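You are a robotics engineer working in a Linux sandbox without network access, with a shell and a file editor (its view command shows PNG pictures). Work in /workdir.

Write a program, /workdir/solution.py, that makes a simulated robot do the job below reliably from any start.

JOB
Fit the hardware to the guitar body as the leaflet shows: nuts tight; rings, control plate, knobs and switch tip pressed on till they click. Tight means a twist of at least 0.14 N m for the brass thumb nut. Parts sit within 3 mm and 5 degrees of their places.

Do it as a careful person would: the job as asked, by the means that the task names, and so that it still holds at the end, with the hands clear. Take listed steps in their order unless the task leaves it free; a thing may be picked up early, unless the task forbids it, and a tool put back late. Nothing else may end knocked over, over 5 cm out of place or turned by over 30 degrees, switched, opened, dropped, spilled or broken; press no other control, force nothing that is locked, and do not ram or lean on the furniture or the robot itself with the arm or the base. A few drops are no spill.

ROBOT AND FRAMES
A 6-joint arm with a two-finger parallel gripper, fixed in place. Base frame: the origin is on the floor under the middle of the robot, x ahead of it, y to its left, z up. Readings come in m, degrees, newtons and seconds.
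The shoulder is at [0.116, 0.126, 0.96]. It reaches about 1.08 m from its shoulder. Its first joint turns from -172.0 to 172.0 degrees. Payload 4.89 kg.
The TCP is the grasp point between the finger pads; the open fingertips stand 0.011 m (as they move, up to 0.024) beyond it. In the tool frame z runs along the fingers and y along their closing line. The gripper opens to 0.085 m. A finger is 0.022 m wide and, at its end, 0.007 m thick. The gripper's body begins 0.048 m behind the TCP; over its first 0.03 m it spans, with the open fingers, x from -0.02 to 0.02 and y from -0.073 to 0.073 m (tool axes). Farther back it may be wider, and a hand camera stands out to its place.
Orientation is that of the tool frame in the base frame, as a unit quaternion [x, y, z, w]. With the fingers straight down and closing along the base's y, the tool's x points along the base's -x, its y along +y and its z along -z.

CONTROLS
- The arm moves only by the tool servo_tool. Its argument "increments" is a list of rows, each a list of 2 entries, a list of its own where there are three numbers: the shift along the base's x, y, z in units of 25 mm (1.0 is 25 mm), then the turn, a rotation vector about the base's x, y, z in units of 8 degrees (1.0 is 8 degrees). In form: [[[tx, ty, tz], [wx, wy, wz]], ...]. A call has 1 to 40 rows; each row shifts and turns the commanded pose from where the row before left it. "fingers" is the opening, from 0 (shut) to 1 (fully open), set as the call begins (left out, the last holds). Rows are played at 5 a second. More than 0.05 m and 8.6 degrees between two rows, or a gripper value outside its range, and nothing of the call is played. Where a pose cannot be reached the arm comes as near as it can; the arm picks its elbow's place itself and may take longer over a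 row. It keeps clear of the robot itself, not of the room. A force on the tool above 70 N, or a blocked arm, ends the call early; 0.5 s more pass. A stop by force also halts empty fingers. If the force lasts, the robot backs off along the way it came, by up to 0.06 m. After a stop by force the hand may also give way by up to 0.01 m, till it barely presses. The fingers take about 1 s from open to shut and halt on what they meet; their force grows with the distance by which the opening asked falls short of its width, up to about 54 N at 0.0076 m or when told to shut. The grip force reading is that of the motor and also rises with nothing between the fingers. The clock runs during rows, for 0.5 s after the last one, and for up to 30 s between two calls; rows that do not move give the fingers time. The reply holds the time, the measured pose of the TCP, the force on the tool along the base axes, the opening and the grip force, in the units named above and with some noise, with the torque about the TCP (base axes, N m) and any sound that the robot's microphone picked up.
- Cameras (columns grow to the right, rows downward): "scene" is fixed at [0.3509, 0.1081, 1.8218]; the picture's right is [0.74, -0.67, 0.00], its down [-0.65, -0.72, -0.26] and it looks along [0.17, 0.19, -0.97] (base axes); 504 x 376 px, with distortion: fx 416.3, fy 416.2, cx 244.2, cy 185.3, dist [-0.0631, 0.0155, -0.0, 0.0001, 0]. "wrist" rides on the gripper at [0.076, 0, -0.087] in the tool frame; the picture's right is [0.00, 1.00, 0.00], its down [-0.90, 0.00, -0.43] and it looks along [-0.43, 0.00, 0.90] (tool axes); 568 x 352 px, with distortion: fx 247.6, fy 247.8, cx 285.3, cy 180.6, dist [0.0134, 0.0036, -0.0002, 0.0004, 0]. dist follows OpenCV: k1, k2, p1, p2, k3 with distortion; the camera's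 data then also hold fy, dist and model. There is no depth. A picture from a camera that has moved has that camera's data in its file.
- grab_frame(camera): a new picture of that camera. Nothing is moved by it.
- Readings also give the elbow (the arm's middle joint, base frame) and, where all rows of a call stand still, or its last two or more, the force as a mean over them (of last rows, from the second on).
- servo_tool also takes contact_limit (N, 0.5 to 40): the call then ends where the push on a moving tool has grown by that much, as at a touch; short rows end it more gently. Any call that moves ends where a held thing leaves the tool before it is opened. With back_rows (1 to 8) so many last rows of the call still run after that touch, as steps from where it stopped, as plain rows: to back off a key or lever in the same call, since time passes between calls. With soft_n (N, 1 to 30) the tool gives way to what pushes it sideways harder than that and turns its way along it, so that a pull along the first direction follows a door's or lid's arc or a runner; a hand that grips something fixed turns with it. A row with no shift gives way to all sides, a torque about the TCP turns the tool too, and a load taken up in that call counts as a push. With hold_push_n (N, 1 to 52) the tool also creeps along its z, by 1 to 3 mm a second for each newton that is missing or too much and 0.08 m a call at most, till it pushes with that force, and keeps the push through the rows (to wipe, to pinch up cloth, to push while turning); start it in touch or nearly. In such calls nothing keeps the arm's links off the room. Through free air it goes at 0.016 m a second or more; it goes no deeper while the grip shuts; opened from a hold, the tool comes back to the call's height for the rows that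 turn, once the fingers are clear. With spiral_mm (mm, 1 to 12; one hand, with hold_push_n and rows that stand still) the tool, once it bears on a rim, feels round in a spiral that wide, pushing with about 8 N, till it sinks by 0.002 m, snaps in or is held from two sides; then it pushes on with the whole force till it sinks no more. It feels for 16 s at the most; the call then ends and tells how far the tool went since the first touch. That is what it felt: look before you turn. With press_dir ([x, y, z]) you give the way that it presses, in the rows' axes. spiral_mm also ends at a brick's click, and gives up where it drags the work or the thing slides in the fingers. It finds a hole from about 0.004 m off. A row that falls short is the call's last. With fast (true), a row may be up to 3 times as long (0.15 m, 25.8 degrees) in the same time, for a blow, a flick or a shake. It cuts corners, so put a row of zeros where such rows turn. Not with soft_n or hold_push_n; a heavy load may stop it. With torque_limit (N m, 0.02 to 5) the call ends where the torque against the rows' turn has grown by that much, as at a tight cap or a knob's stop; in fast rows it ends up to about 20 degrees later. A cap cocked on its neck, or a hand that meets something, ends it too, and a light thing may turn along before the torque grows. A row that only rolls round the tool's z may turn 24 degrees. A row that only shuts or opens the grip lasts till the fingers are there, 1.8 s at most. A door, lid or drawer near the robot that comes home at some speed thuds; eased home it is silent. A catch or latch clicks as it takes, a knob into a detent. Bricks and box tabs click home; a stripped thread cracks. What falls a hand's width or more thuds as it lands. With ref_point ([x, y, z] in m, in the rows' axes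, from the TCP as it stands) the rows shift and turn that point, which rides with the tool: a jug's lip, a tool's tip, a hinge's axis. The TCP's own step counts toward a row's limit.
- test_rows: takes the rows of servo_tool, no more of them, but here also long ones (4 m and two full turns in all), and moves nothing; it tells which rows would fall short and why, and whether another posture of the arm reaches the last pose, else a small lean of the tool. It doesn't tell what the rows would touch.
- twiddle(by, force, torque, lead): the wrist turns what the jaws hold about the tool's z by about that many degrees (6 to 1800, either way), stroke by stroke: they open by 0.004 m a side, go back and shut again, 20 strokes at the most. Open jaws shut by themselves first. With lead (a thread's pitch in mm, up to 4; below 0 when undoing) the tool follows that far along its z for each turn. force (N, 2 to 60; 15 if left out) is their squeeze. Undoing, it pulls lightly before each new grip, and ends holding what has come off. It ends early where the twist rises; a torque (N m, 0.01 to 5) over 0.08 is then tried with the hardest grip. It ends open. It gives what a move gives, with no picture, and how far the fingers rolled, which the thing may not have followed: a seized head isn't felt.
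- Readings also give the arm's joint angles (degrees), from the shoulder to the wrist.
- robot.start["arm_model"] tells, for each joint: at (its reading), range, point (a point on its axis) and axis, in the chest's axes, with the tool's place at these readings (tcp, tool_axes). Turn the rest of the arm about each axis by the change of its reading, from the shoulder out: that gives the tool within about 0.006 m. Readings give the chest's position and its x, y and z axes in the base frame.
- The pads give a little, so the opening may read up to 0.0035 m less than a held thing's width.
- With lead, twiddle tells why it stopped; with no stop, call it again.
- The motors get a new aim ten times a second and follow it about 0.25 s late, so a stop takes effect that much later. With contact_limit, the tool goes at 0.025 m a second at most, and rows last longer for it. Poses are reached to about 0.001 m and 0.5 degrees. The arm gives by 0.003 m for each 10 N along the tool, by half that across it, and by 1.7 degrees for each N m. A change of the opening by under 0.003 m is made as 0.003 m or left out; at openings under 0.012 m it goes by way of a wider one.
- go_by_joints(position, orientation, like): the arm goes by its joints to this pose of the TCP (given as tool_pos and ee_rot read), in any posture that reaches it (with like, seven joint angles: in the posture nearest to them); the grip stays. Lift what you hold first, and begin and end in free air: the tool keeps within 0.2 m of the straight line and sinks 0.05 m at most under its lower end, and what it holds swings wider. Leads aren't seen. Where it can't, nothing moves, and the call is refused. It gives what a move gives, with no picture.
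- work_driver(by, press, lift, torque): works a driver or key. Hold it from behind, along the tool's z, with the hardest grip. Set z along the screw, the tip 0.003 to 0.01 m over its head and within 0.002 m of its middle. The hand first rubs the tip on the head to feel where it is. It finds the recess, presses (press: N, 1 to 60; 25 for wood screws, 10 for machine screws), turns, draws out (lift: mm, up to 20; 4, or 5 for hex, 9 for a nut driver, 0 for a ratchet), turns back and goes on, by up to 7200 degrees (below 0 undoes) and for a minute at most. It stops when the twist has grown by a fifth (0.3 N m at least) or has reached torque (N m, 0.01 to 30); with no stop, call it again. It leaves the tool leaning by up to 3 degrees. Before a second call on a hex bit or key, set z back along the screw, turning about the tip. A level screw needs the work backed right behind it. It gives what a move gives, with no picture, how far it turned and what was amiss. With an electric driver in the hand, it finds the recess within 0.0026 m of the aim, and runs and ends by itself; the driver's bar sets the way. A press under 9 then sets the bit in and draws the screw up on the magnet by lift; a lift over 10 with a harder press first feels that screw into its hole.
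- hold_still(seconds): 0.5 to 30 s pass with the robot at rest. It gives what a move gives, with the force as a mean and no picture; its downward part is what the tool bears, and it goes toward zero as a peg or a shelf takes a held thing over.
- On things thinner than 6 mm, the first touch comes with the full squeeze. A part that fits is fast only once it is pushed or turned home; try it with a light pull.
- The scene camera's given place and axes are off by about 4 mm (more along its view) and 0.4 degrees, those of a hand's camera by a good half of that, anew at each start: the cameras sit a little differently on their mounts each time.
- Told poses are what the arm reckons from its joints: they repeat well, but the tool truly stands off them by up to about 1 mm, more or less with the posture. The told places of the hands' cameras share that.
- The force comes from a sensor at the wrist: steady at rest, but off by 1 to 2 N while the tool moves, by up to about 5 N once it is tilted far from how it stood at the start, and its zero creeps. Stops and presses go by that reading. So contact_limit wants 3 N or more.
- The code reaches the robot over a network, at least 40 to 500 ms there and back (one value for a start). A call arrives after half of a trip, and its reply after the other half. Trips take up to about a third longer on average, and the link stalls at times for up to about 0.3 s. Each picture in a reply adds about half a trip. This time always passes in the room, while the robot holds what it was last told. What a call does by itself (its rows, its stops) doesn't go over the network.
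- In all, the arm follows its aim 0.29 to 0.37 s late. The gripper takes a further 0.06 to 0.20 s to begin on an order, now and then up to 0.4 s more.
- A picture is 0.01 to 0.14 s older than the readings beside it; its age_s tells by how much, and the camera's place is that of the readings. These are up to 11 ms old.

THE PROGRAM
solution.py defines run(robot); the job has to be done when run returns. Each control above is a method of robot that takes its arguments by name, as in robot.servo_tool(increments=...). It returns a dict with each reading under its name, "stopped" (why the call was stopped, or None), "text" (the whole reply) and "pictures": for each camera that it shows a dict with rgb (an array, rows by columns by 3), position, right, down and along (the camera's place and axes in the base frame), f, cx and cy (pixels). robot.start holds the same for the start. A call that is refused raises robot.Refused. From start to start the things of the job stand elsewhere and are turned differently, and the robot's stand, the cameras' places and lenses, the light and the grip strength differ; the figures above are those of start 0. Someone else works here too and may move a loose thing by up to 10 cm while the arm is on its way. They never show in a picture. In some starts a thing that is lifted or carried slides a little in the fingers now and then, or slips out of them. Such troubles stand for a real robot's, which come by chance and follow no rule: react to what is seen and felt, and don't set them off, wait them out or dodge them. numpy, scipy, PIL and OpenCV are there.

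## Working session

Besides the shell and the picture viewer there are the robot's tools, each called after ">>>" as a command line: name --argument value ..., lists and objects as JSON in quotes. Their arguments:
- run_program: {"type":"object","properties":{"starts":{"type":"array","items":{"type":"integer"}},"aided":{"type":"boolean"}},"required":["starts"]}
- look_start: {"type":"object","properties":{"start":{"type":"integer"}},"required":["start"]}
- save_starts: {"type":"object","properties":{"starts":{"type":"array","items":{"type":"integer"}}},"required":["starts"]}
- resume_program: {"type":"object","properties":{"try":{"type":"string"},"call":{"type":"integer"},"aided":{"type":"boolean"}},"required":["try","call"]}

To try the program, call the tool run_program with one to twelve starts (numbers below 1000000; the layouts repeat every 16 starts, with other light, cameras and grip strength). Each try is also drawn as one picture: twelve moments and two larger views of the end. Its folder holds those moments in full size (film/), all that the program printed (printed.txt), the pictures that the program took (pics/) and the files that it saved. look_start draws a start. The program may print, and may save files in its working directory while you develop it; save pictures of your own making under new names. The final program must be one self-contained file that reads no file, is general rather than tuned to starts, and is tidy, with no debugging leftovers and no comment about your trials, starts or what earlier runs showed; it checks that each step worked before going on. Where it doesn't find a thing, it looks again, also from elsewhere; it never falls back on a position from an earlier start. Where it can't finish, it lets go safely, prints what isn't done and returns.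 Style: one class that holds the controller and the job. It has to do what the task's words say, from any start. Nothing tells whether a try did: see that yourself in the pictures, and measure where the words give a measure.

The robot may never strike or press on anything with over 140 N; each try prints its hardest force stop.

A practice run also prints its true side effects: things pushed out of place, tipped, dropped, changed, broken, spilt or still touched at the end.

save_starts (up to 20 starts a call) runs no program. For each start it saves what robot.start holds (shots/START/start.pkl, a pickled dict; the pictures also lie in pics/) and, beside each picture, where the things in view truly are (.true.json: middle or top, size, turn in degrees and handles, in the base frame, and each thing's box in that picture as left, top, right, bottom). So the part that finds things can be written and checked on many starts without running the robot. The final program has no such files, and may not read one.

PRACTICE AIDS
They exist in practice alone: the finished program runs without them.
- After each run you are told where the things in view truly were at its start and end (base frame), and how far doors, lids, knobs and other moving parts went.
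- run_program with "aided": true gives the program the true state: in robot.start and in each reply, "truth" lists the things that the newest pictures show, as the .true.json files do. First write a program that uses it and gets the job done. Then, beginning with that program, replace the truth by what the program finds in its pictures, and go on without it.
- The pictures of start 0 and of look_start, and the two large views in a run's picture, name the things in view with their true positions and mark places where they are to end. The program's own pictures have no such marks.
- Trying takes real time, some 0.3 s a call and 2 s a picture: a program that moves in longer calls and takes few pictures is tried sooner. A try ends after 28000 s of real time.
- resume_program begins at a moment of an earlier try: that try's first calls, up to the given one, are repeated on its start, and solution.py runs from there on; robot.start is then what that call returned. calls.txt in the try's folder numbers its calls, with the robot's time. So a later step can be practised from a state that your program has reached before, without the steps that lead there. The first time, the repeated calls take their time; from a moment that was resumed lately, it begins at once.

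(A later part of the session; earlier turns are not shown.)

```bash
cd /workdir && cat src/c_arm.py src/d_find.py
```

```text
# ---------------------------------------------------------------- the controller and the job

class GuitarJob:
    """Drives the arm and does the job. A step that fails raises RuntimeError."""

    STILL = [[0.0] * 3, [0.0] * 3]
    FULL_OPENING = 85 * MM
    SQUEEZE = 7.5 * MM
    NUT_TORQUE = 0.2
    GIVE = np.array([0.15, 0.15, 0.3]) * MM
    SIDEWAYS = (-0.74, 0.94)  # beyond these the open fingers near the forearm, or the wrist's axes fall in line

    def __init__(self, robot):
        self.robot = robot
        self.sounds = ""
        self.offset = np.zeros(3)
        self.read(robot.start)
        arm = robot.start["arm_model"]
        points, axes = np.array(arm["point"]), np.array(arm["axis"])
        flat = points - np.outer(points @ axes[1], axes[1])
        self.arm = Record(base=np.array(robot.start["chest position"]) + points[0], roll=arm["range"][6][1] - 2,
                          offset=(points[6] - points[0]) @ axes[1], upper=length(flat[3] - flat[1]),
                          fore=length(flat[4] - flat[3]), wrist=abs((points[6] - points[4]) @ axes[5]),
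                          hand=(arm["tcp"] - points[5]) @ axes[6])
        self.camera = inverse(self.tool) @ make_view(robot.start["pictures"]["wrist"]).told
        self.mount = Record(pose=np.eye(4))
        self.table = 0.74
        self.tone = None
        self.guitar = None
        self.leaflet = []
        self.mats = []
        self.slots = [Record(**vars(slot)) for slot in SLOTS]
        self.parts = [Record(name=slot.name, shape=SHAPES[slot.name], pose=None, seen=None, mistaken=[],
                             staged=False, leaned=False, misses=0) for slot in SLOTS]
        self.snags = []
        self.held = None
        self.grasp = None
        self.width = 0.0
        self.sag = 0.0
        self.grasps = {}
        self.tare = np.zeros(3)

    # ---- readings and motion

    def read(self, reply):
        self.reading = pose(Rotation.from_quat(reply["ee_rot"]).as_matrix(), reply["tool_pos"])
        self.tool = shift(*self.offset) @ self.reading
        self.opening = reply["grip_width"]
        self.force = np.array(reply.get("mean force", reply["force"]))
        self.sounds += str(reply.get("heard", ""))
        self.reply = reply
        return reply

    def posture(self, T):
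        """The arm at one or many tool poses: its spare reach, its last joint's roll, where its wrist lies,
        and the nearest direction that the hand is allowed to point in."""
        arm, x, z = self.arm, T[..., :3, 0], T[..., :3, 2]
        knuckle = T[..., :3, 3] - arm.hand * z
        out = knuckle - arm.base
        ahead = heading(np.degrees(np.arctan2(out[..., 1], out[..., 0])
                                   - np.arcsin(np.minimum(1.0, arm.offset / length(out[..., :2])))))
        side = np.cross(Z, ahead)
        link = unit(np.cross(z, side))
        wrist = knuckle - arm.wrist * link
        stretch = np.hypot(dot(wrist - arm.base, ahead), wrist[..., 2] - arm.base[2])
        elbow = np.arccos(np.clip((stretch ** 2 + arm.fore ** 2 - arm.upper ** 2) / (2 * stretch * arm.fore), -1, 1))
        bend = angle(wrist - arm.base, Z) + np.degrees(elbow + np.arctan2(link[..., 2], dot(link, ahead)))
        roll = np.degrees(np.arctan2(dot(np.cross(x, link), z), -dot(link, x)))
        spare = arm.upper + arm.fore - 6 * MM - stretch
        sideways = np.clip(dot(z, side), *self.SIDEWAYS)[..., None]
        allowed = np.cross(side, link) * np.sqrt(1 - sideways ** 2) + side * sideways
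        ok = (spare > 0) & (stretch > 0.25) & (abs(roll) < arm.roll) & (length(allowed - z) < 1e-3)
        return Record(spare=spare, roll=roll, ahead=ahead, allowed=allowed, ok=ok & (bend > 35) & (bend < 250),
                      joints=np.stack([knuckle + 0.06 * z, knuckle, wrist, wrist - arm.offset * side], -2))

    def waypoints(self, start, goal, step):
        """Poses on a straight way to the goal, with the wrist rolling evenly within its range."""
        rolls = self.posture(start).roll, self.posture(goal).roll
        lean = angle(start[:3, 2], goal[:3, 2])
        axis = unit(np.cross(start[:3, 2], goal[:3, 2])) if lean > 1e-3 else X
        turning = max(length(rotation_between(start, goal)), np.hypot(lean, rolls[1] - rolls[0]))
        count = int(max(length(goal[:3, 3] - start[:3, 3]) / step, turning / 7.0)) + 1
        while count < 400:
            poses = []
            for share in np.arange(1, count) / count:
                T = pose(turn(axis, lean * share)[:3, :3] @ start[:3, :3],
                         start[:3, 3] + share * (goal[:3, 3] - start[:3, 3]))
                T = align(T[:3, 2], self.posture(T).allowed, T[:3, 3]) @ T
                posture = self.posture(T)
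                T[:3, 3] += posture.ahead * min(posture.spare + 2 * MM, 0)
                slip = rolls[0] + share * (rolls[1] - rolls[0]) - self.posture(T).roll
                poses.append(T @ turn(Z, slip))
            poses.append(goal)
            if all(length(rotation_between(a, b)) < 8 and length(b[:3, 3] - a[:3, 3]) < 0.048
                   for a, b in zip([start] + poses, poses)):
                return poses
            count += 1 + count // 8
        raise RuntimeError("no smooth way for the arm")

    def way(self, start, goals, step):
        return [T for a, b in zip([start, *goals], goals) for T in self.waypoints(a, b, step)]

    def play(self, rows, **options):
        """Play rows, in several calls if need be; tells whether they all ran."""
        for first in range(0, len(rows), 40):
            self.read(self.robot.servo_tool(increments=rows[first:first + 40], **options))
            if self.has_lost_load():
                raise RuntimeError(f"the {self.held.name} has slipped out of the fingers")
            if self.reply["stopped"]:
                return False
        return True

    def has_lost_load(self):
        return self.held is not None and self.opening < self.width - 4 * MM

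    @staticmethod
    def row(step, turning=np.zeros(3)):
        return [(step / 0.025).tolist(), (turning / 8).tolist()]

    def move(self, *goals, step=0.04, **options):
        poses = self.way(self.tool, goals, step)
        return self.play([self.row(b[:3, 3] - a[:3, 3], rotation_between(a, b))
                          for a, b in zip([self.tool] + poses, poses)] + [self.STILL], **options)

    def is_at(self, goal, within, degrees):
        return length(goal[:3, 3] - self.tool[:3, 3]) < within and length(rotation_between(self.tool, goal)) < degrees

    def go(self, *goals, step=0.04, opening=None):
        """Move through free air and come to rest at the last goal."""
        options = {} if opening is None else {"fingers": min(opening / self.FULL_OPENING, 1.0)}
        for legs in (goals, goals[-1:], goals[-1:]):
            if not self.move(*legs, step=step, **options) and (len(legs) > 1 or "left" not in self.reply["stopped"]):
                raise RuntimeError(f"the arm was stopped: {self.reply['stopped']}")
            if self.is_at(goals[-1], 4 * MM, 2):
                self.tare = self.force
                return
            if length(self.force) > 12:
                raise RuntimeError("the hand has met something")
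        raise RuntimeError("the arm fell short of its goal")

    def home_in(self, goal, across=0.3 * MM, along=MM, swing=np.full(3, 3 * MM)):
        """Come to a pose close by within these limits, unless something is in the way.

        The arm ignores small steps, so each try swings out and back.
        """
        if not self.is_at(goal, 2 * MM, 1):
            self.go(goal, step=0.01)
        for gain in (1.0, 0.7) + (0.5,) * 7:
            off, turning = goal[:3, 3] - self.tool[:3, 3], rotation_between(self.tool, goal)
            if length(off[:2]) < across and abs(off[2]) < along and length(turning) < 0.6:
                break
            self.play([self.row(swing), self.row(gain * off - swing, gain * turning)] + [self.STILL] * 2)
            if length(self.force - self.tare) > 4:
                return self.ease()

    def lower(self, goal, step, limit):
        """Go slowly to a pose; tells whether the hand got there without a touch."""
        return self.move(goal, step=step, contact_limit=limit)

    def set_fingers(self, opening):
        self.play([self.STILL] * 4, fingers=min(opening / self.FULL_OPENING, 1.0))

    def ease(self):
        """Give way till the tool presses on nothing."""
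        if length(self.force - self.tare) > 2.5:
            self.play([self.STILL] * 3)
        for _ in range(3):
            push = self.force - self.tare
            if length(push) < 2.5:
                break
            axes = self.tool[:3, :3]
            self.play([self.row(axes @ (push @ axes * self.GIVE))] + [self.STILL] * 2)

    def raised(self, T, height):
        """The pose lifted till the TCP is at this height, drawn in where the arm is too short."""
        T = shift(z=max(0.0, height - T[2, 3])) @ T
        posture = self.posture(T)
        return shift(*posture.ahead * min(posture.spare, 0)) @ T

    def cruising(self, T):
        """The height of the TCP at which the fingertips, or what they hold, pass over the guitar's top."""
        if not self.held:
            return self.table + GUITAR_HEIGHT + 0.064
        hang = T[2, 3] - apply(T @ inverse(self.grasp), self.held.shape.skin)[:, 2].min()
        return self.table + GUITAR_HEIGHT + hang + self.sag + 8 * MM

    def travel(self, goal, opening=None):
        """Go up, across over everything on the table, and down to the goal; a load is carried low, with room to sag."""
        height = max(self.cruising(self.tool), self.cruising(goal))
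        sag = shift(z=-(self.sag if self.held else 0.012))
        back = -Y if self.guitar is None else -self.guitar[:3, 1]
        for rise, aside in product((0, 0.01, 0.02, 0.03, 0.05, 0.1, 0.2, 0.3), (0, 0.08)):
            if aside and rise < 0.03:
                continue
            ends = [self.raised(T, height + rise) for T in (self.tool, goal)]
            route = [ends[0], *(self.raised(shift(*back * aside) @ T, 0) for T in ends if aside), ends[1]]
            poses = sag @ np.array(self.way(route[0], route[1:], 0.01 if self.held else 0.02))
            if self.room(poses, max(opening or 0, self.opening), self.things(), self.held).min() > 6 * MM:
                break
        pause = 2 if self.held or rise else 0
        self.go(*route[:1] * pause, *route, *route[-1:] * pause, goal, opening=opening, step=0.025 if self.held else 0.04)

    # ---- room for the hand

    def loose(self):
        return [part for part in self.parts if all(part is not slot.part for slot in self.slots)]

    def things(self, but=None):
        """The (shape, pose) of everything that is known to lie on the table."""
        known = [(p.shape, p.pose) for p in self.parts if p.pose is not None and p is not but and p is not self.held]
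        return known + self.leaflet + self.mats + ([(GUITAR, self.guitar)] if self.guitar is not None else [])

    def gaps(self, points, things, table=None, horizon=0.02):
        """How far each point is from the table and, up to the horizon, from these things."""
        flat = points.reshape(-1, 3)
        gap, low, high = flat[:, 2] - (table or self.table), flat.min(0), flat.max(0)
        for shape, T in things:
            centre = apply(T, shape.centre)
            if length(centre - np.clip(centre, low, high)) < shape.radius + horizon:
                local = apply(inverse(T), flat)
                near = ((local > shape.low - horizon) & (local < shape.high + horizon)).all(1)
                if near.any():
                    gap[near] = np.minimum(gap[near], distance(shape, local[near]))
        return gap.reshape(points.shape[:-1])

    def room(self, poses, opening, things, load=None):
        """The least room that the wrist, the camera, the hand and its load have to spare at each tool pose."""
        def spread(tools, points):
            return points @ tools[:, :3, :3].transpose(0, 2, 1) + tools[:, None, :3, 3]

        balls = np.hstack([spread(poses, apply(self.camera, -12 * MM * Z[None])), self.posture(poses).joints])
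        spare = (self.gaps(balls, things, horizon=0.09) - [0.034, 0.05, 0.06, 0.07, 0.065]).min(1)
        points, margins = hand_skin(round(opening / MM))
        if load:
            points = np.vstack([points, apply(inverse(self.grasp), load.shape.skin)])
            margins = np.r_[margins, np.zeros(len(load.shape.skin))]
        clear = spare > 0
        if clear.any():
            gaps = self.gaps(spread(poses[clear], points), things, horizon=0.012)
            spare[clear] = np.minimum(spare[clear], (gaps - margins).min(1))
        return spare

    def easiest(self, poses, costs, opening, things):
        """Of these tool poses, the cheapest that the arm can take with room to spare: (cost, index, room)."""
        posture = self.posture(poses)
        sights = poses[:, :3, :3] @ -self.camera[:3, 3]
        costs = (costs + 0.3 * angle(poses[:, :3, 2], -Z) + 0.3 * np.maximum(angle(sights, -Z) - 45, 0)
                 + 400 * np.maximum(0.03 - posture.spare, 0) + 0.3 * np.maximum(abs(posture.roll) - 150, 0)
                 + 0.005 * abs(posture.roll))
        for snag in self.snags:
            costs = costs + 20 * ((length(poses[:, :3, 3] - snag[:3, 3]) < 0.012) & (abs(dot(poses[:, :3, 1], snag[:3, 1])) > 0.95))
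        order = np.flatnonzero(posture.ok & (posture.spare > 5 * MM))
        order, most = order[np.argsort(costs[order])], -6 * MM
        for batch in np.split(order, np.arange(2, len(order), 16)):
            if len(batch):
                rooms = self.room(poses[batch], opening, things)
                most = max(most, rooms.max())
                if most > 0:
                    first = batch[np.argmax(rooms > 0)]
                    return costs[first], first, most
        return np.inf, None, most

    # ---- looking

    def look(self):
        view = make_view(self.robot.grab_frame(camera="wrist")["pictures"]["wrist"])
        self.refer_to(view)
        view.pose, view.table, view.reading = view.told @ self.mount.pose, self.tone, self.reading
        view.hand = [(bulk(hand_solids(self.opening)), self.tool)]
        return view

    def refer_to(self, view):
        """Take the tool's pose from that of the camera; the arm's own readings stand a little off it."""
        self.tool = view.told @ inverse(self.camera)
        self.offset = (self.tool - self.reading)[:3, 3]

    def place_camera(self, views):
        """Tell the camera's place on the hand from that offset, by views with the hand turned in different ways."""
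        slopes = [np.hstack([view.reading[:3, :3], np.eye(3)]) for view in views] + [0.4 * np.eye(6)[3:]]
        places = [(view.told - view.reading)[:3, 3] for view in views] + [np.zeros(3)]
        self.camera[:3, 3] = np.linalg.lstsq(np.vstack(slopes), np.concatenate(places), rcond=None)[0][:3]
        self.refer_to(views[-1])
< truncated lines 285-348 >
...dy was not found")

    def feel_top(self):
        """The height of the guitar's top, as the shut fingertips feel it."""
        touch = self.guitar @ shift(-0.02, -0.06, finger_reach(0.0)) @ turn(Y, 180)
        poses = np.array([touch @ turn(Z, spin) for spin in ANY_TURN])
        touch = poses[np.argmin(abs(self.posture(poses).roll - self.posture(self.tool).roll))]
        self.travel(shift(z=8 * MM) @ touch, 0.0)
        self.set_fingers(0.0)
        missed = self.lower(shift(z=-6 * MM) @ touch, MM, 3)
        self.play([self.STILL] * 3)
        height = self.tool[2, 3] - finger_reach(0.0)
        self.go(self.raised(self.tool, height + 0.05), step=0.01)
        if missed or abs(height - self.guitar[2, 3]) > 5 * MM:
            raise RuntimeError("the guitar's top is not where it seemed")
        return height

    def calibrate(self):
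        """Fit the guitar and the camera's true place on the hand together, from all round."""
        views = [self.aim(self.on_guitar(x, y), span, self.slanted(bearing, slant)) for x, y, span, bearing, slant in (
            (-0.02, -0.01, 0.27, 90, 18), (-0.085, -0.03, 0.18, -40, 18), (-0.04, -0.03, 0.19, 30, 42),
            (0.02, -0.01, 0.19, 140, 38), (-0.04, -0.03, 0.18, 220, 18))]
        self.place_camera(views)
        self.guitar = fit(GUITAR, self.guitar, views, (10, 10, 8, 0.3, 0.3, 3), (8, 6, 4, 3, 2, 1.5, 1.2, 1.2),
                          mount=self.mount)
        self.table = self.guitar[2, 3] - GUITAR_HEIGHT
        felt = shift(z=self.feel_top() - self.guitar[2, 3]) @ self.guitar
        self.guitar = fit(GUITAR, felt, views, (3, 3, 0.01, 0.1, 0.1, 1), (3, 2, 1.5, 1.2, 1.2), mount=self.mount)
        self.table = self.guitar[2, 3] - GUITAR_HEIGHT
        grid = np.array(list(product(np.arange(-0.5, 0.5, 0.01), np.arange(-0.18, 0.17, 0.01), [-GUITAR_HEIGHT])))
        bare = (GUITAR.outline(grid) > 0.02) & ((abs(abs(grid[:, 0]) - MAT_OFFSET) > 0.11) | (abs(grid[:, 1]) > 0.16))
        points = apply(self.guitar, grid[bare])
        self.tone = np.median(np.vstack([
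            tone(sample(view.image, project(view, points)))[in_sight(view, points, [(GUITAR, self.guitar)])]
            for view in views]), 0)
        for view in views:
            view.table = self.tone
        if score(GUITAR, self.guitar, views) < 0.45:
            raise RuntimeError("the guitar body does not fit its pictures")
        return views

    def stand_leaflet(self, T):
        self.leaflet = [(LEAFLET, T), (LEAFLET_FOOT, T @ inverse(LEAFLET_LEAN))]

    def find_fixture(self, shape, rest, views, x, y, cell):
        """Find a mat or the leaflet near its usual place beside the guitar."""
        things = [(GUITAR, self.guitar)]
        maps = chart(views, self.guitar @ shift(x, y, -GUITAR_HEIGHT), (0.33, 0.33), cell, things)
        near = np.float32(length(maps.points) < 0.15)
        trials = [fit(shape, T, views, (5, 5, 0.1, 0.03, 0.03, 2), (4, 3, 2, 1.5), things)
                  for T in search(maps, shape, rest, {0.0: near}, range(-44, 45, 2), 3)]
        if not trials:
            raise RuntimeError("the leaflet or a mat was not found")
        return max(trials, key=lambda T: score(shape, T, views, things))

    def sight_mats(self, views):
        """Correct the places of the mats, which slide easily, and of the parts on them."""
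        others = [thing for thing in self.things() if thing[0] is not MAT]
        for k, (_, before) in enumerate(self.mats):
            if sum(len(outline_in(view, MAT, before, others)[0]) for view in views) < 40:
                continue
            trials = []
            for step in (0 * X, *(far * MM * side for far in (9, 20) for side in heading(np.arange(8) * 45))):
                T = fit(MAT, shift(*step) @ before, views, (3, 3, 0.01, 0.01, 0.01, 1.5), (6, 4, 3, 2, 1.5), others)
                trials.append((edge_match(MAT, T, views, others) - 5 * length(T[:3, 3] - before[:3, 3]), T))
                if trials[0][0] > 0.4:
                    break
            self.mats[k] = MAT, best_of(trials)[1]
            for part in self.parts:
                if part.pose is not None and (abs(apply(inverse(before), part.seen)[:2]) < MAT.high[:2]).all():
                    part.pose = self.mats[k][1] @ inverse(before) @ part.pose

    def survey(self):
        """Map the table: the guitar, the leaflet, the two mats and every part that shows."""
        self.find_guitar()
        views = self.calibrate()
        sides = {x: [self.aim(self.on_guitar(x, y, -0.03), 0.25, -Z) for y in (-0.12, 0, 0.12)]
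                 for x in (-MAT_OFFSET, MAT_OFFSET)}
        self.stand_leaflet(self.find_fixture(LEAFLET, LEAFLET_LEAN, sum(sides.values(), views), 0, 0.2, 6 * MM))
        self.mats = [(MAT, self.find_fixture(MAT, np.eye(4), sides[x], x, 0, 3 * MM)) for x in sides]
        for x, parts in zip(sides, (self.parts[4:], self.parts[:4])):
            self.spot(parts, sides[x], self.on_guitar(1.1 * x, 0.03), (0.2, 0.27))
            for part in parts:
                if part.pose is None:
                    part.seen = self.on_guitar(1.2 * x, 0.08)
        for part in self.parts:
            if part.pose is None:
                self.hunt(part, 0)
        return True

    # ---- finding the parts

    def settle(self, shape, guess, views, floor=None):
        """The (score, pose) of a part near a guess: level on a floor of this height, or else propped up."""
        centre = apply(guess, shape.centre)
        things = [(other, T) for other, T in self.things()
                  if distance(other, apply(inverse(T), centre[None]))[0] < shape.radius + 0.04]
        if floor is None:
            T = fit(shape, guess, views, (4, 4, 3, 10, 10, 6), (5, 4, 3, 2, 1.5, 1.2), things)
        else:
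            T = levelled(shape, guess)
            T[2, 3] += self.table + floor - apply(T, shape.skin)[:, 2].min()
            T = fit(shape, T, views, (4, 4, 0.15, 0.05, 0.05, 6), (4, 3, 2, 1.5, 1.2), things)
        points, k = apply(T, shape.skin), np.argmax(shape.ups @ T[2, :3])
        gaps = self.gaps(points, things)
        is_astray = (abs(apply(inverse(self.guitar), centre)[:2]) > (0.6, 0.24)).any()
        amiss, doubt = abs(gaps.min()), shape.doubts[k] + np.mean(gaps < -2 * MM) + 0.15 * is_astray
        if floor is None:
            amiss = max(amiss, self.gaps(points, things, -1.0).min())
            doubt += 0.04 + 0.005 * max(angle(shape.ups[k], T[2, :3]) - 45, 0) + 0.1 * is_level(shape, T)
        return score(shape, T, views, things, 0.3) - doubt - 60 * max(amiss - 1.5 * MM, 0), T

    def lie(self, shape, guess, views):
        """The best (score, pose) of a part near a guess, on any floor or with one end up on an edge."""
        level, centre = levelled(shape, guess), apply(guess, shape.centre)
        points = apply(level, shape.skin)
        lowest = points[:, 2].min() - self.table
        floors = sorted(FLOORS, key=lambda floor: abs(floor - lowest))
        floors = floors[:1] + [floor for floor in floors[1:] if abs(floor - lowest) < 0.015]
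        trials = [self.settle(shape, guess, views, floor) for floor in floors]
        sides = heading(np.arange(4) * 90 + yaw_of(level @ turn(Z, 90 * (abs(level[2, 0]) > 0.7))))
        for floor, side in product(floors, sides):
            slope = np.degrees(np.arctan2(0.01, 0.8 * np.ptp(points @ side)))
            T = turn(np.cross(side, Z), min(slope, 25), centre) @ level
            T[2, 3] += self.table + floor - apply(T, shape.skin)[:, 2].min()
            tilted = apply(T, shape.skin)
            gaps = self.gaps(tilted, self.things())
            if gaps.min() > -7 * MM and (gaps < tilted[:, 2] - self.table - floor - 2 * MM).any():
                trials.append(self.settle(shape, T, views))
        return best_of(trials)

    def polish(self, shape, trial, views):
        """Try a part's other ways round, and shifts and tilts of it, for as long as one of them fits better."""
        for _ in range(3):
            value, T = trial
            points, centre = apply(T, shape.skin), apply(T, shape.centre)
            top, lowest = np.r_[centre[:2], points[:, 2].max()], points[:, 2].min() - self.table
            floor = min(FLOORS, key=lambda height: abs(height - lowest)) if is_level(shape, T) else None
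            guesses = [T @ turn(axis, 180, shape.centre) for axis in (X, Y, Z)[:1 if shape.is_round else 3]]
            guesses += [T @ shift(y=y * MM) for y in (-10, 10) if not shape.is_round]
            trials = [self.settle(shape, guess, views, floor) for guess in guesses]
            trials += [self.settle(shape, turn(axis, 8, top) @ T, views) for axis in heading(np.arange(6) * 60)]
            if floor is None:
                trials += [self.settle(shape, shift(*step) @ T, views) for step in 3 * MM * heading(np.arange(3) * 120)]
                trials += [self.settle(shape, T, views, floor) for floor in FLOORS if abs(floor - lowest) < 8 * MM]
            if best_of(trials)[0] < value + 0.015:
                break
            trial = best_of(trials)
        return trial

    def candidates(self, shape, maps, views, count):
        """The (score, pose) of places on a chart where a part may lie, the best first."""
        grid, floors, found = apply(maps.frame, maps.points[::2, ::2]), {}, []
        for height in FLOORS:
            above, under = (self.gaps(grid + (height + z) * Z, self.things()) for z in (7 * MM, 0))
            floors[height] = cv2.resize(np.float32((above > 2 * MM) & (under < 7 * MM)), maps.points.shape[1::-1])
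        for up in shape.rests:
            if sum(value > 0.45 for value, _ in found) >= count:
                break
            is_even = abs(up[2]) > 0.99
            spins = np.arange(0, 180 if is_even and len(shape.spins) == 2 else 360, min(15, 0.17 / shape.radius))
            guesses = search(maps, shape, resting(shape, up), floors, [0] if shape.is_round and is_even else spins, 2 + count)
            trials = [self.settle(shape, T, views, apply(T, shape.skin)[:, 2].min() - self.table) for T in guesses]
            found += [self.lie(shape, T, views) for _, T in ranked(trials)[:1 + count]]
        return ranked(found)

    def chart_around(self, views, middle, half, cell):
        """A chart of a rectangle of the table that is square to the guitar."""
        frame = pose(self.guitar[:3, :3], [*middle[:2], self.table])
        return chart(views, frame, half, cell, self.leaflet[:1] + [(GUITAR, self.guitar)])

    def spot(self, parts, views, middle, half, least=0.15):
        """Look for these parts within a rectangle of the table; the clearest finds are taken first."""
        maps = self.chart_around(views, middle, half, 1.5 * MM)
        names = [part.name for part in parts]
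        finds = [(value, T, name) for name in dict.fromkeys(names)
                 for value, T in self.candidates(SHAPES[name], maps, views, names.count(name))]
        for value, T, name in ranked(finds):
            centre = apply(T, SHAPES[name].centre)
            for part in [part for part in parts if part.name == name and part.pose is None][:1]:
                is_new = value > 0.4 or all(length(centre - place) > 0.012 for place in part.mistaken)
                if value > least and is_new and self.gaps(centre[None], self.things())[0] > 2 * MM:
                    part.pose, part.seen = T, centre

    def hunt(self, part, round_number):
        """Look for a missing part: around where it was last seen, then all over the table, always facing the guitar."""
        places = [self.on_guitar(x, y) for x in (-0.4, -0.2, 0, 0.2, 0.4) for y in (-0.11, 0.1)]
        places = [part.seen, *sorted(places, key=lambda place: length(place - part.seen))]
        for place in places + [self.on_guitar(x, y) for x in (-0.6, 0.6) for y in (-0.08, 0.12) if round_number]:
            x, y, _ = apply(inverse(self.guitar), place)
            inward = np.degrees(np.arctan2(-y, -x)) + (0, 35, -35)[round_number]
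            views = [self.aim(self.on_guitar(x, min(y, 0.14), 0.015), 0.2, self.slanted(inward + side, 22))
                     for side in (-55, 55)]
            self.spot([part], views, place, (0.17, 0.17), least=0.2)
            if part.pose is not None:
                return

    def sight_neighbours(self, views, centre):
        """Correct the places of the loose parts around a point, which may have been knocked or moved."""
        for part in self.loose():
            if part.pose is not None and length(part.seen - centre) < part.shape.radius + 0.05:
                before, part.pose = part.pose, None
                value, T = self.lie(part.shape, before, views)
                if value > 0.4:
                    part.pose, part.seen = T, apply(T, part.shape.centre)
                    continue
                self.spot([part], views, part.seen, (part.shape.radius + 0.02,) * 2, max(value, 0.2) + 0.1)
                if part.pose is None:
                    part.pose = before

    def look_closely(self, part, bearing):
        """Find a part again near where it is thought to lie: (score, pose, views). Of one on its side both ends are seen."""
        shape, guess, centre = part.shape, part.pose, apply(part.pose, part.shape.centre)
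        rays = [self.slanted(bearing, 15), self.slanted(bearing + 70, 40)]
        if abs(guess[2, 2]) < 0.85:
            rays = [unit(unit(guess[:3, 2] * [1, 1, 0]) * side - Z) for side in (-1, 1)] + rays[:1]
        views = [self.aim(centre, 0.165, ray, but=part) for ray in rays]
        part.pose = None
        self.sight_mats(views)
        self.sight_neighbours(views, centre)
        maps = self.chart_around(views, centre, (shape.radius + 0.03,) * 2, MM)
        trials = [self.polish(shape, trial, views) for trial in self.candidates(shape, maps, views, 1)[:2]]
        value, T = self.lie(shape, guess, views)
        return *best_of([*trials, (value * (1.6 if part.staged else 1.0), T)]), views

    def locate(self, part):
        """Find a loose part exactly; returns the views that show it."""
        hunts, doubted = 0, None
        for round_number in range(8):
            if part.pose is None and hunts < 3:
                self.hunt(part, hunts)
                hunts += 1
            if part.pose is None:
                continue
            guess, centre = part.pose, apply(part.pose, part.shape.centre)
            value, T, views = self.look_closely(part, 60 + 50 * round_number)
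            if value < 0.17:
                part.staged = False
                part.mistaken += [centre] * (hunts > 0)
                continue
            part.pose, part.seen = T, apply(T, part.shape.centre)
            as_thought = length(part.seen - centre) < 0.02 and abs(T[:3, 2] @ guess[:3, 2]) > 0.8
            if as_thought and (value > 0.35 or doubted is not None and length(part.seen - doubted) < 2.5 * MM):
                return views
            doubted, part.staged = part.seen, part.staged and as_thought
        raise RuntimeError(f"the {part.name} was not found")
```

```bash
cd /workdir && sed -n 283,313p src/c_arm.py; sed -n 1,40p src/d_find.py
```

```text
        self.camera[:3, 3] = np.linalg.lstsq(np.vstack(slopes), np.concatenate(places), rcond=None)[0][:3]
        self.refer_to(views[-1])

    def aim(self, point, span, ray, but=None):
        """Put the camera about `span` from a point, looking at it as nearly along `ray` as the arm allows."""
        index, slant, back = np.meshgrid(np.arange(len(ATTITUDES)), (8, 18, 28), (0, 0.025, 0.06, 0.11))
        poses, slant, back = ATTITUDES[index.ravel()], slant.ravel(), back.ravel()
        sights = dot(poses[:, :3, :3], (heading(slant) @ np.array([Z, -X, Y]))[:, None])
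        eyes = point - sights * (span + back)[:, None]
        poses[:, :3, 3] = eyes - poses[:, :3, :3] @ self.camera[:3, 3]
        posture = self.posture(poses)
        cost = (angle(sights, ray) + 0.25 * angle(poses[:, :3, 2], -Z) + 0.1 * abs(slant - 18) + 250 * back
                + 0.015 * abs(posture.roll - self.posture(self.tool).roll))
        usable = np.flatnonzero(posture.ok)
        if not len(usable):
            raise RuntimeError("the place is out of the camera's reach")
        lines = point + 4 * MM * Z - sights[usable, None] * np.array([14, 21, 30, 42, 60])[:, None] * MM
        cost[usable] += 6000 * np.clip(9 * MM - self.gaps(lines, self.things(but), horizon=9 * MM).min(1), 0, 0.016)
        order = usable[np.argsort(cost[usable])]
        for batch in np.split(order, np.arange(12, len(order), 12)):
            for k in batch[self.room(poses[batch], self.FULL_OPENING, self.things(), self.held) > 8 * MM]:
                self.travel(poses[k], None if self.held else self.FULL_OPENING)
                return self.look()
        raise RuntimeError("no place to look from")

    def on_guitar(self, x, y, z=0.0):
        return apply(self.guitar, np.array([x, y, z]))

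    def slanted(self, bearing, slant):
        """A line of sight that is `slant` degrees off the vertical, towards a bearing on the guitar."""
        return heading(yaw_of(self.guitar) + bearing) * np.sin(np.radians(slant)) - Z * np.cos(np.radians(slant))

    # ---- finding the guitar, the leaflet and the mats

    def spot_guitar(self, view, middle, half, cell):
        """The likeliest (score, pose) of the guitar in one view, within a square of the table."""
        maps = chart([view], shift(*middle[:2], self.table + GUITAR_HEIGHT), (half, half), cell)
        if view.table is None:
            points = apply(maps.frame, maps.points[::2, ::2].reshape(-1, 3))
            tones = tone(sample(view.image, project(view, points[in_sight(view, points, [])])))
            wood = tones[tones[:, 1] > np.median(tones[:, 1])]
            view.table = np.median(wood[wood[:, 2] > np.median(wood[:, 2])], 0)
        others = [(self.held.shape, self.tool @ inverse(self.grasp))] if self.held else []
        trials = [fit(GUITAR, T, [view], (10, 10, 0.1, 0.01, 0.01, 5), (5, 4, 3, 2, 1.5), others)
                  for T in search(maps, GUITAR, np.eye(4), {0.0: 1.0}, range(0, 360, 4), 3)]
        return max([(score(GUITAR, T, [view], others), T) for T in trials] + [(0.0, None)], key=lambda trial: trial[0])

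    def overlook(self, point):
        """A picture of the table around a point, from high above."""
        return self.aim(np.r_[point[:2], self.table + 0.06], 0.38, -Z)

    def find_guitar(self):
        """Find the guitar in the scene, or else by sweeping the table with the hand's camera."""
        self.go(self.raised(self.tool, self.table + 0.3))
        _, guess = self.spot_guitar(make_view(self.robot.start["pictures"]["scene"]), 0.6 * X, 0.7, 6 * MM)
        for point in ([] if guess is None else [guess[:3, 3]]) + list(0.65 * heading(np.array([0, 35, -35, 70, -70]))):
            for _ in range(2):
                value, guess = self.spot_guitar(self.overlook(point), point, 0.4, 4 * MM)
                if value > 0.3:
                    self.guitar = guess
                    self.stand_leaflet(guess @ shift(0, 0.16, -GUITAR_HEIGHT) @ LEAFLET_LEAN)
                    return
                if value < 0.12:
                    break
                point = guess[:3, 3]
        raise RuntimeError("the guitar body was not found")

    def feel_top(self):
        """The height of the guitar's top, as the shut fingertips feel it."""
        touch = self.guitar @ shift(-0.02, -0.06, finger_reach(0.0)) @ turn(Y, 180)
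        poses = np.array([touch @ turn(Z, spin) for spin in ANY_TURN])
```

```bash
cd /workdir && cat src/d_grasp.py
```

```text
    # ---- planning a grasp

    def plan(self, part, targets, costs, sunk=0.0, steepest=90):
        """The cheapest way to take a part and bring it to one of the target poses, or None.

        All targets have the same side up, and lie `sunk` below the surface around them.
        A hand that leans by more than `steepest` degrees at the target is a last resort.
        """
        shape, others = part.shape, self.things(but=part)
        if part.name not in self.grasps:
            self.grasps[part.name] = grasp_table(shape)
        grasps = self.grasps[part.name]

        def burden(T, depth):
            up, slopes = T[2, :3], T[2, :3] @ grasps.poses[:, :3, :3]
            clear = (grasps.poses[:, :3, 3] @ up + finger_reach(grasps.widths) * slopes[:, 2] - 0.012 * abs(slopes[:, 0])
                     - (grasps.widths / 2 + 11 * MM) * abs(slopes[:, 1]) - (shape.skin @ up).min() - depth)
            tilt = angle(slopes, -Z)
            return np.where((tilt < 78) & (clear > 0.7 * MM), 0.3 * tilt, np.inf), 3 * MM / np.maximum(clear, MM)

        start = part.pose
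        if shape.is_round:
            start = start @ turn(Z, np.degrees(np.arctan2(start[2, 1], start[2, 0])))
        starts = np.array([start @ turn(Z, spin) for spin in (shape.spins if shape.is_round else (0,))])
        skews = np.array([0] if shape.is_round else [0, -8, 8, -16, 16])
        taking, putting = np.array([burden(T, 0.0) for T in starts]).min(0), burden(targets[0], sunk)
        steep = angle(grasps.poses[:, :3, 2], -targets[0, 2, :3]) > steepest
        own = grasps.costs + taking[1] + putting[1] + 30 * steep
        bounds, best = own + taking[0] + putting[0] + costs.min(), Record(cost=np.inf)
        while bounds.min() < best.cost - 1:
            k = np.argmin(bounds)
            G, width = grasps.poses[k], grasps.widths[k]
            leans = np.array([turn(X, skew, (finger_reach(width) - 4 * MM) * Z) for skew in skews])
            takes = (starts[:, None] @ G @ leans).reshape(-1, 4, 4)
            first, room = None, distance(shape, apply(G, hand_skin(round(width / MM) + 2)[0])).min() - 0.3 * MM
            for spare, risk in ((12 * MM, 0), (6 * MM, 6)) if room > 0 else ():
                take, first, room = self.easiest(takes, np.tile(1.5 * abs(skews), len(starts)) + risk,
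                                                 width + spare, others + [(shape, part.pose)])
                if first is not None:
                    break
            if first is not None:
                put, second, room = self.easiest(targets @ G, costs, width + 6 * MM, others)
                if own[k] + take + put < best.cost:
                    depth = grasps.depths[k] - abs(np.radians(skews[first % len(skews)])) * width / 2
                    best = Record(cost=own[k] + take + put, grasp=G, width=width, opening=width + spare,
                                  take=takes[first], target=targets[second], shallow=depth < 2.5 * MM, steep=steep[k])
            near = length(grasps.poses[:, :3, 3] - G[:3, 3]) < (-room + 0.1 * MM if room <= 0 else 0.02)
            bounds[near & (grasps.families == grasps.families[k])] = np.inf
        return best if best.cost < np.inf else None

    def free_places(self, part, rest):
        """Poses with their costs in which a part can be set down in the clear, for a better grasp."""
        cell, things, poses, costs = 4 * MM, self.things(but=part), [], []
        x, y = np.meshgrid(np.arange(-0.44, 0.44, cell), np.arange(-0.17, 0.14, cell))
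        for height in FLOORS[:3]:
            points = apply(self.guitar, np.stack([x, y, 0 * x + height - GUITAR_HEIGHT], -1))
            clear = self.gaps(points + 5 * MM * Z, things) > 4 * MM
            firm = clear & (self.gaps(points, things) < MM)
            firm, clear = (cv2.distanceTransform(np.pad(np.uint8(mask), 1), cv2.DIST_L2, 5)[1:-1, 1:-1] * cell
                           for mask in (firm, clear))
            reach = length(points[..., :2] - self.arm.base[:2])
            burden = (20 * length(points - part.pose[:3, 3]) + 300 * np.maximum(abs(reach - 0.65) - 0.15, 0)
                      + 5 * (height == GUITAR_HEIGHT) + 100 * np.maximum(part.shape.radius + 0.03 - clear, 0))
            for spin in ANY_TURN:
                footprint = np.zeros((41, 41), np.uint8)
                columns, rows = np.int32(np.round(apply(turn(Z, spin) @ rest, part.shape.skin)[:, :2] / cell)).T + 20
                footprint[rows, columns] = 1
                fits = cv2.erode(np.uint8((firm > 5 * MM) & (clear > 0.02)), footprint, borderValue=0) > 0
                places, cost = points[fits], burden[fits]
                for _ in range(10 if height == GUITAR_HEIGHT else 3):
                    if np.isfinite(cost).any():
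                        k = np.argmin(cost)
                        poses.append(shift(*places[k]) @ turn(Z, yaw_of(self.guitar) + spin) @ rest)
                        outward = unit(places[k] - self.arm.base)[:2] @ poses[-1][:2, 2]
                        costs.append(cost[k] + 12 * (1 + outward) * part.shape.is_round)
                        cost[length(places - places[k]) < 0.04] = np.inf
        return np.array(poses), np.array(costs)

    def plan_regrasp(self, part):
        """A way to set a part down nearer and more upright than it lies, or None."""
        upright, leaning, on_end, on_side = stages(part.shape)
        lesser = (on_end, leaning, on_side) if part.leaned else (leaning, on_end, on_side)
        for rests in (upright, *lesser) if part.pose[2, 2] < 0.7 else (upright,):
            plans = []
            for rest in rests:
                targets, costs = self.free_places(part, rest)
                sunk = -apply(rest, part.shape.skin)[:, 2].min()
                plans.append(self.plan(part, targets, costs, sunk) if len(targets) else None)
            if any(plans):
                return min(filter(None, plans), key=lambda plan: plan.cost)
        return None

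    # ---- taking and setting down

    def pick(self, part, plan, views):
        """Take a part as planned, after a last look at it."""
        shape, take = part.shape, plan.take
        self.travel(self.raised(take, take[2, 3] + 0.035), plan.opening)
        view, others = self.look(), self.things(but=part)
        T = fit(shape, part.pose, [view], (1.5, 1.5, 0.1, 0.05, 0.05, 2), (3, 2, 1.5, 1.2), others)
        if edge_match(shape, T, [view], others) < 0.4 * edge_match(shape, part.pose, views, others):
            raise RuntimeError(f"the {part.name} is no longer where it was")
        offset = apply(T, shape.centre) - apply(part.pose, shape.centre)
        take = (shift(*offset) if shape.is_round else T @ inverse(part.pose)) @ take
        part.pose = T
        self.home_in(shift(z=0.03) @ take, 0.6 * MM, 3 * MM)
        if not self.lower(shift(z=2 * MM) @ take, 5 * MM, 8):
            self.snags.append(take)
            raise RuntimeError(f"the fingers met something beside the {part.name}")
        grip, weight = take, self.tare[2]
        if plan.shallow:
            swing = finger_reach(plan.width) - finger_reach(plan.opening)
            self.lower(shift(z=-2 * MM - swing) @ take, 0.5 * MM, 4)
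            self.ease()
            grip = shift(z=swing + 0.4 * MM) @ self.tool
        self.home_in(grip, MM, 0.35 * MM, 3 * MM * Z)
        self.set_fingers(max(plan.width - self.SQUEEZE, 0.0))
        if not -3.6 * MM < self.opening - plan.width < 2 * MM:
            self.snags.append(take)
            raise RuntimeError(f"the fingers did not close on the {part.name}")
        off = inverse(take) @ self.tool
        self.grasp = plan.grasp @ shift(off[0, 3], 0, off[2, 3]) @ turn(Y, rotation_between(np.eye(4), off)[1])
        self.held, self.width, self.sag = part, self.opening, 8 * MM
        self.go(self.raised(self.tool, self.tool[2, 3] + 6 * MM), step=3 * MM)
        if self.force[2] < weight - 7:
            self.go(grip, step=3 * MM)
            self.release()
            raise RuntimeError(f"the {part.name} is stuck")
        self.go(self.raised(self.tool, self.tool[2, 3] + 0.014), step=8 * MM)

    def sight_load(self, view, touched=False):
        """Correct how the held part sits in the fingers; tells whether it was made out there.

        One picture can't tell a shift across the fingers from a slide down them, so a large shift counts as a slide.
        A long part that has touched something may well have swung round in them.
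        """
        shape, side = self.held.shape, self.tool[:3, 1]
        start, pads = self.tool @ inverse(self.grasp), apply(self.tool, (finger_reach(self.width) - 4 * MM) * Z)
        down = unit(side * side[2] - Z)
        axes, trials = np.stack([np.cross(side, down), side, down], 1), []
        swung = 1.0 if touched and not shape.is_round else 0.75
        for slide, swing in [*product((0, 2.5, 5, 8, 11), [0]), *product([0], (-4, 4, -9, 9, -18, 18))]:
            guess = shift(*down * slide * MM) @ turn(side, swing, pads) @ start
            freedom = (0.2, 0.7, 2, 0.3, 0.7, 0.3) if slide else (0.8, 0.7, 0.3, 0.3, 3 if swing else 0.7, 0.3)
            T = fit(shape, guess, [view], freedom, (4, 3, 2, 1.5, 1.2), axes=axes)
            across = (apply(T, shape.centre) - apply(guess, shape.centre)) @ axes[:, 0]
            trust = np.exp(-(across / (3.2 * MM)) ** 2) * (swung if swing else 0.82 if slide else 1.0)
            trials.append((edge_match(shape, T, [view]) * trust, T))
        T = best_of(trials)[1]
        if edge_match(shape, T, [view]) < 0.29:
            self.sag = 0.04
            return False
        self.grasp = inverse(T) @ self.tool
        return True

    def release(self):
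        """Let go of the held part where it is, and lift the hand clear; a finger that is under it is drawn aside first."""
        part, self.held = self.held, None
        part.pose = self.tool @ inverse(self.grasp)
        part.seen = apply(part.pose, part.shape.centre)
        closing = self.tool[:3, 1]
        part.leaned = abs(closing[2]) > 0.6
        if part.leaned:
            self.set_fingers(self.width + 4 * MM)
            self.lower(shift(*unit(-closing[:2] * closing[2]) * 0.016, MM) @ self.tool, 2 * MM, 8)
            part.pose = align(part.pose[:3, 2], Z, part.seen) @ part.pose
        else:
            self.set_fingers(self.width + 6 * MM)
        self.go(self.raised(self.tool, self.tool[2, 3] + 0.035), step=0.01)

    def set_down(self, target):
        """Put the held part down on a free place."""
        self.travel(self.raised(target @ self.grasp, self.cruising(target @ self.grasp)))
        self.sight_load(self.look())
        self.go(self.raised(shift(z=0.012) @ target @ self.grasp, self.tool[2, 3] - 4 * MM), step=0.01)
        if self.lower(shift(z=4 * MM) @ target @ self.grasp, 4 * MM, 4):
            self.lower(shift(z=-0.015) @ target @ self.grasp, MM, 3)
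        self.ease()
        self.held.staged = True
        self.release()

    def shove(self, part):
        """Push a part that offers no grip out into the open; the plate is rolled back onto its underside."""
        points, centre, others = apply(part.pose, part.shape.skin), part.seen, self.things(but=part)
        low, high = points[:, 2].min(), points[:, 2].max()
        is_toppled = part.name == "control plate" and part.pose[2, 2] < 0.7
        poses, costs, strokes = [], [], []
        for bearing in np.arange(0, 360, 15) + yaw_of(part.pose @ turn(Z, 90)):
            ahead, side = heading(bearing), heading(bearing + 90)
            outline = points * [1, 1, 0] + (low + 0.012) * Z
            rooms = [self.gaps(outline + far * ahead, others).min() for far in (0.015, 0.036)]
            end = apply(inverse(self.guitar), centre + 0.036 * ahead)
            cost = 2000 * (max(-rooms[0], 0) + max(0.012 - rooms[1], 0) + max(abs(end[1] + 0.01) - 0.14, 0))
            for aside, level in product(np.array([0, -6, 6, -18, 18, -51, 51]) * MM, (0.25, 0.5, 0.72)):
                height = low + level * (high - low)
                lane = points[(abs((points - centre) @ side - aside) < 8 * MM) & (points[:, 2] > height)]
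                if len(lane) < 3:
                    continue
                tip = centre + aside * side + (((lane - centre) @ ahead).min() - 0.011) * ahead
                rolls_it = is_toppled and level > 0.7 and unit(part.pose[:2, 2]) @ ahead[:2] < -0.9
                for lean, spin in product((0, 20), (90, 270)):
                    tilt = turn(np.cross(unit((centre - self.arm.base) * [1, 1, 0]), Z), lean)
                    poses.append(shift(*tip[:2], height) @ tilt @ turn(Z, bearing + spin) @ turn(Y, 180)
                                 @ shift(z=-finger_reach(0.0)))
                    costs.append(cost + 150 * abs(aside) + 5 * level - 40 * rolls_it)
                    strokes.append(shift(*0.04 * ahead))
        poses, strokes, costs = np.array(poses), np.array(strokes), np.array(costs)
        costs += 100 * ~(self.posture(strokes @ poses).ok & (self.room(strokes @ poses, 0.0, others) > 0))
        _, k, _ = self.easiest(poses, costs, 0.0, self.things())
        if k is None:
            raise RuntimeError(f"no way to get hold of the {part.name}")
        self.snags.append(poses[k])
        self.travel(self.raised(poses[k], high + 0.04), 0.0)
        if self.lower(poses[k], 5 * MM, 5):
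            self.lower(strokes[k] @ poses[k], 5 * MM, 5)
            part.pose = shift(*(self.tool - poses[k])[:2, 3]) @ part.pose
        self.go(self.raised(shift(*-0.1 * strokes[k, :3, 3]) @ self.tool, high + 0.04), step=0.01)
```

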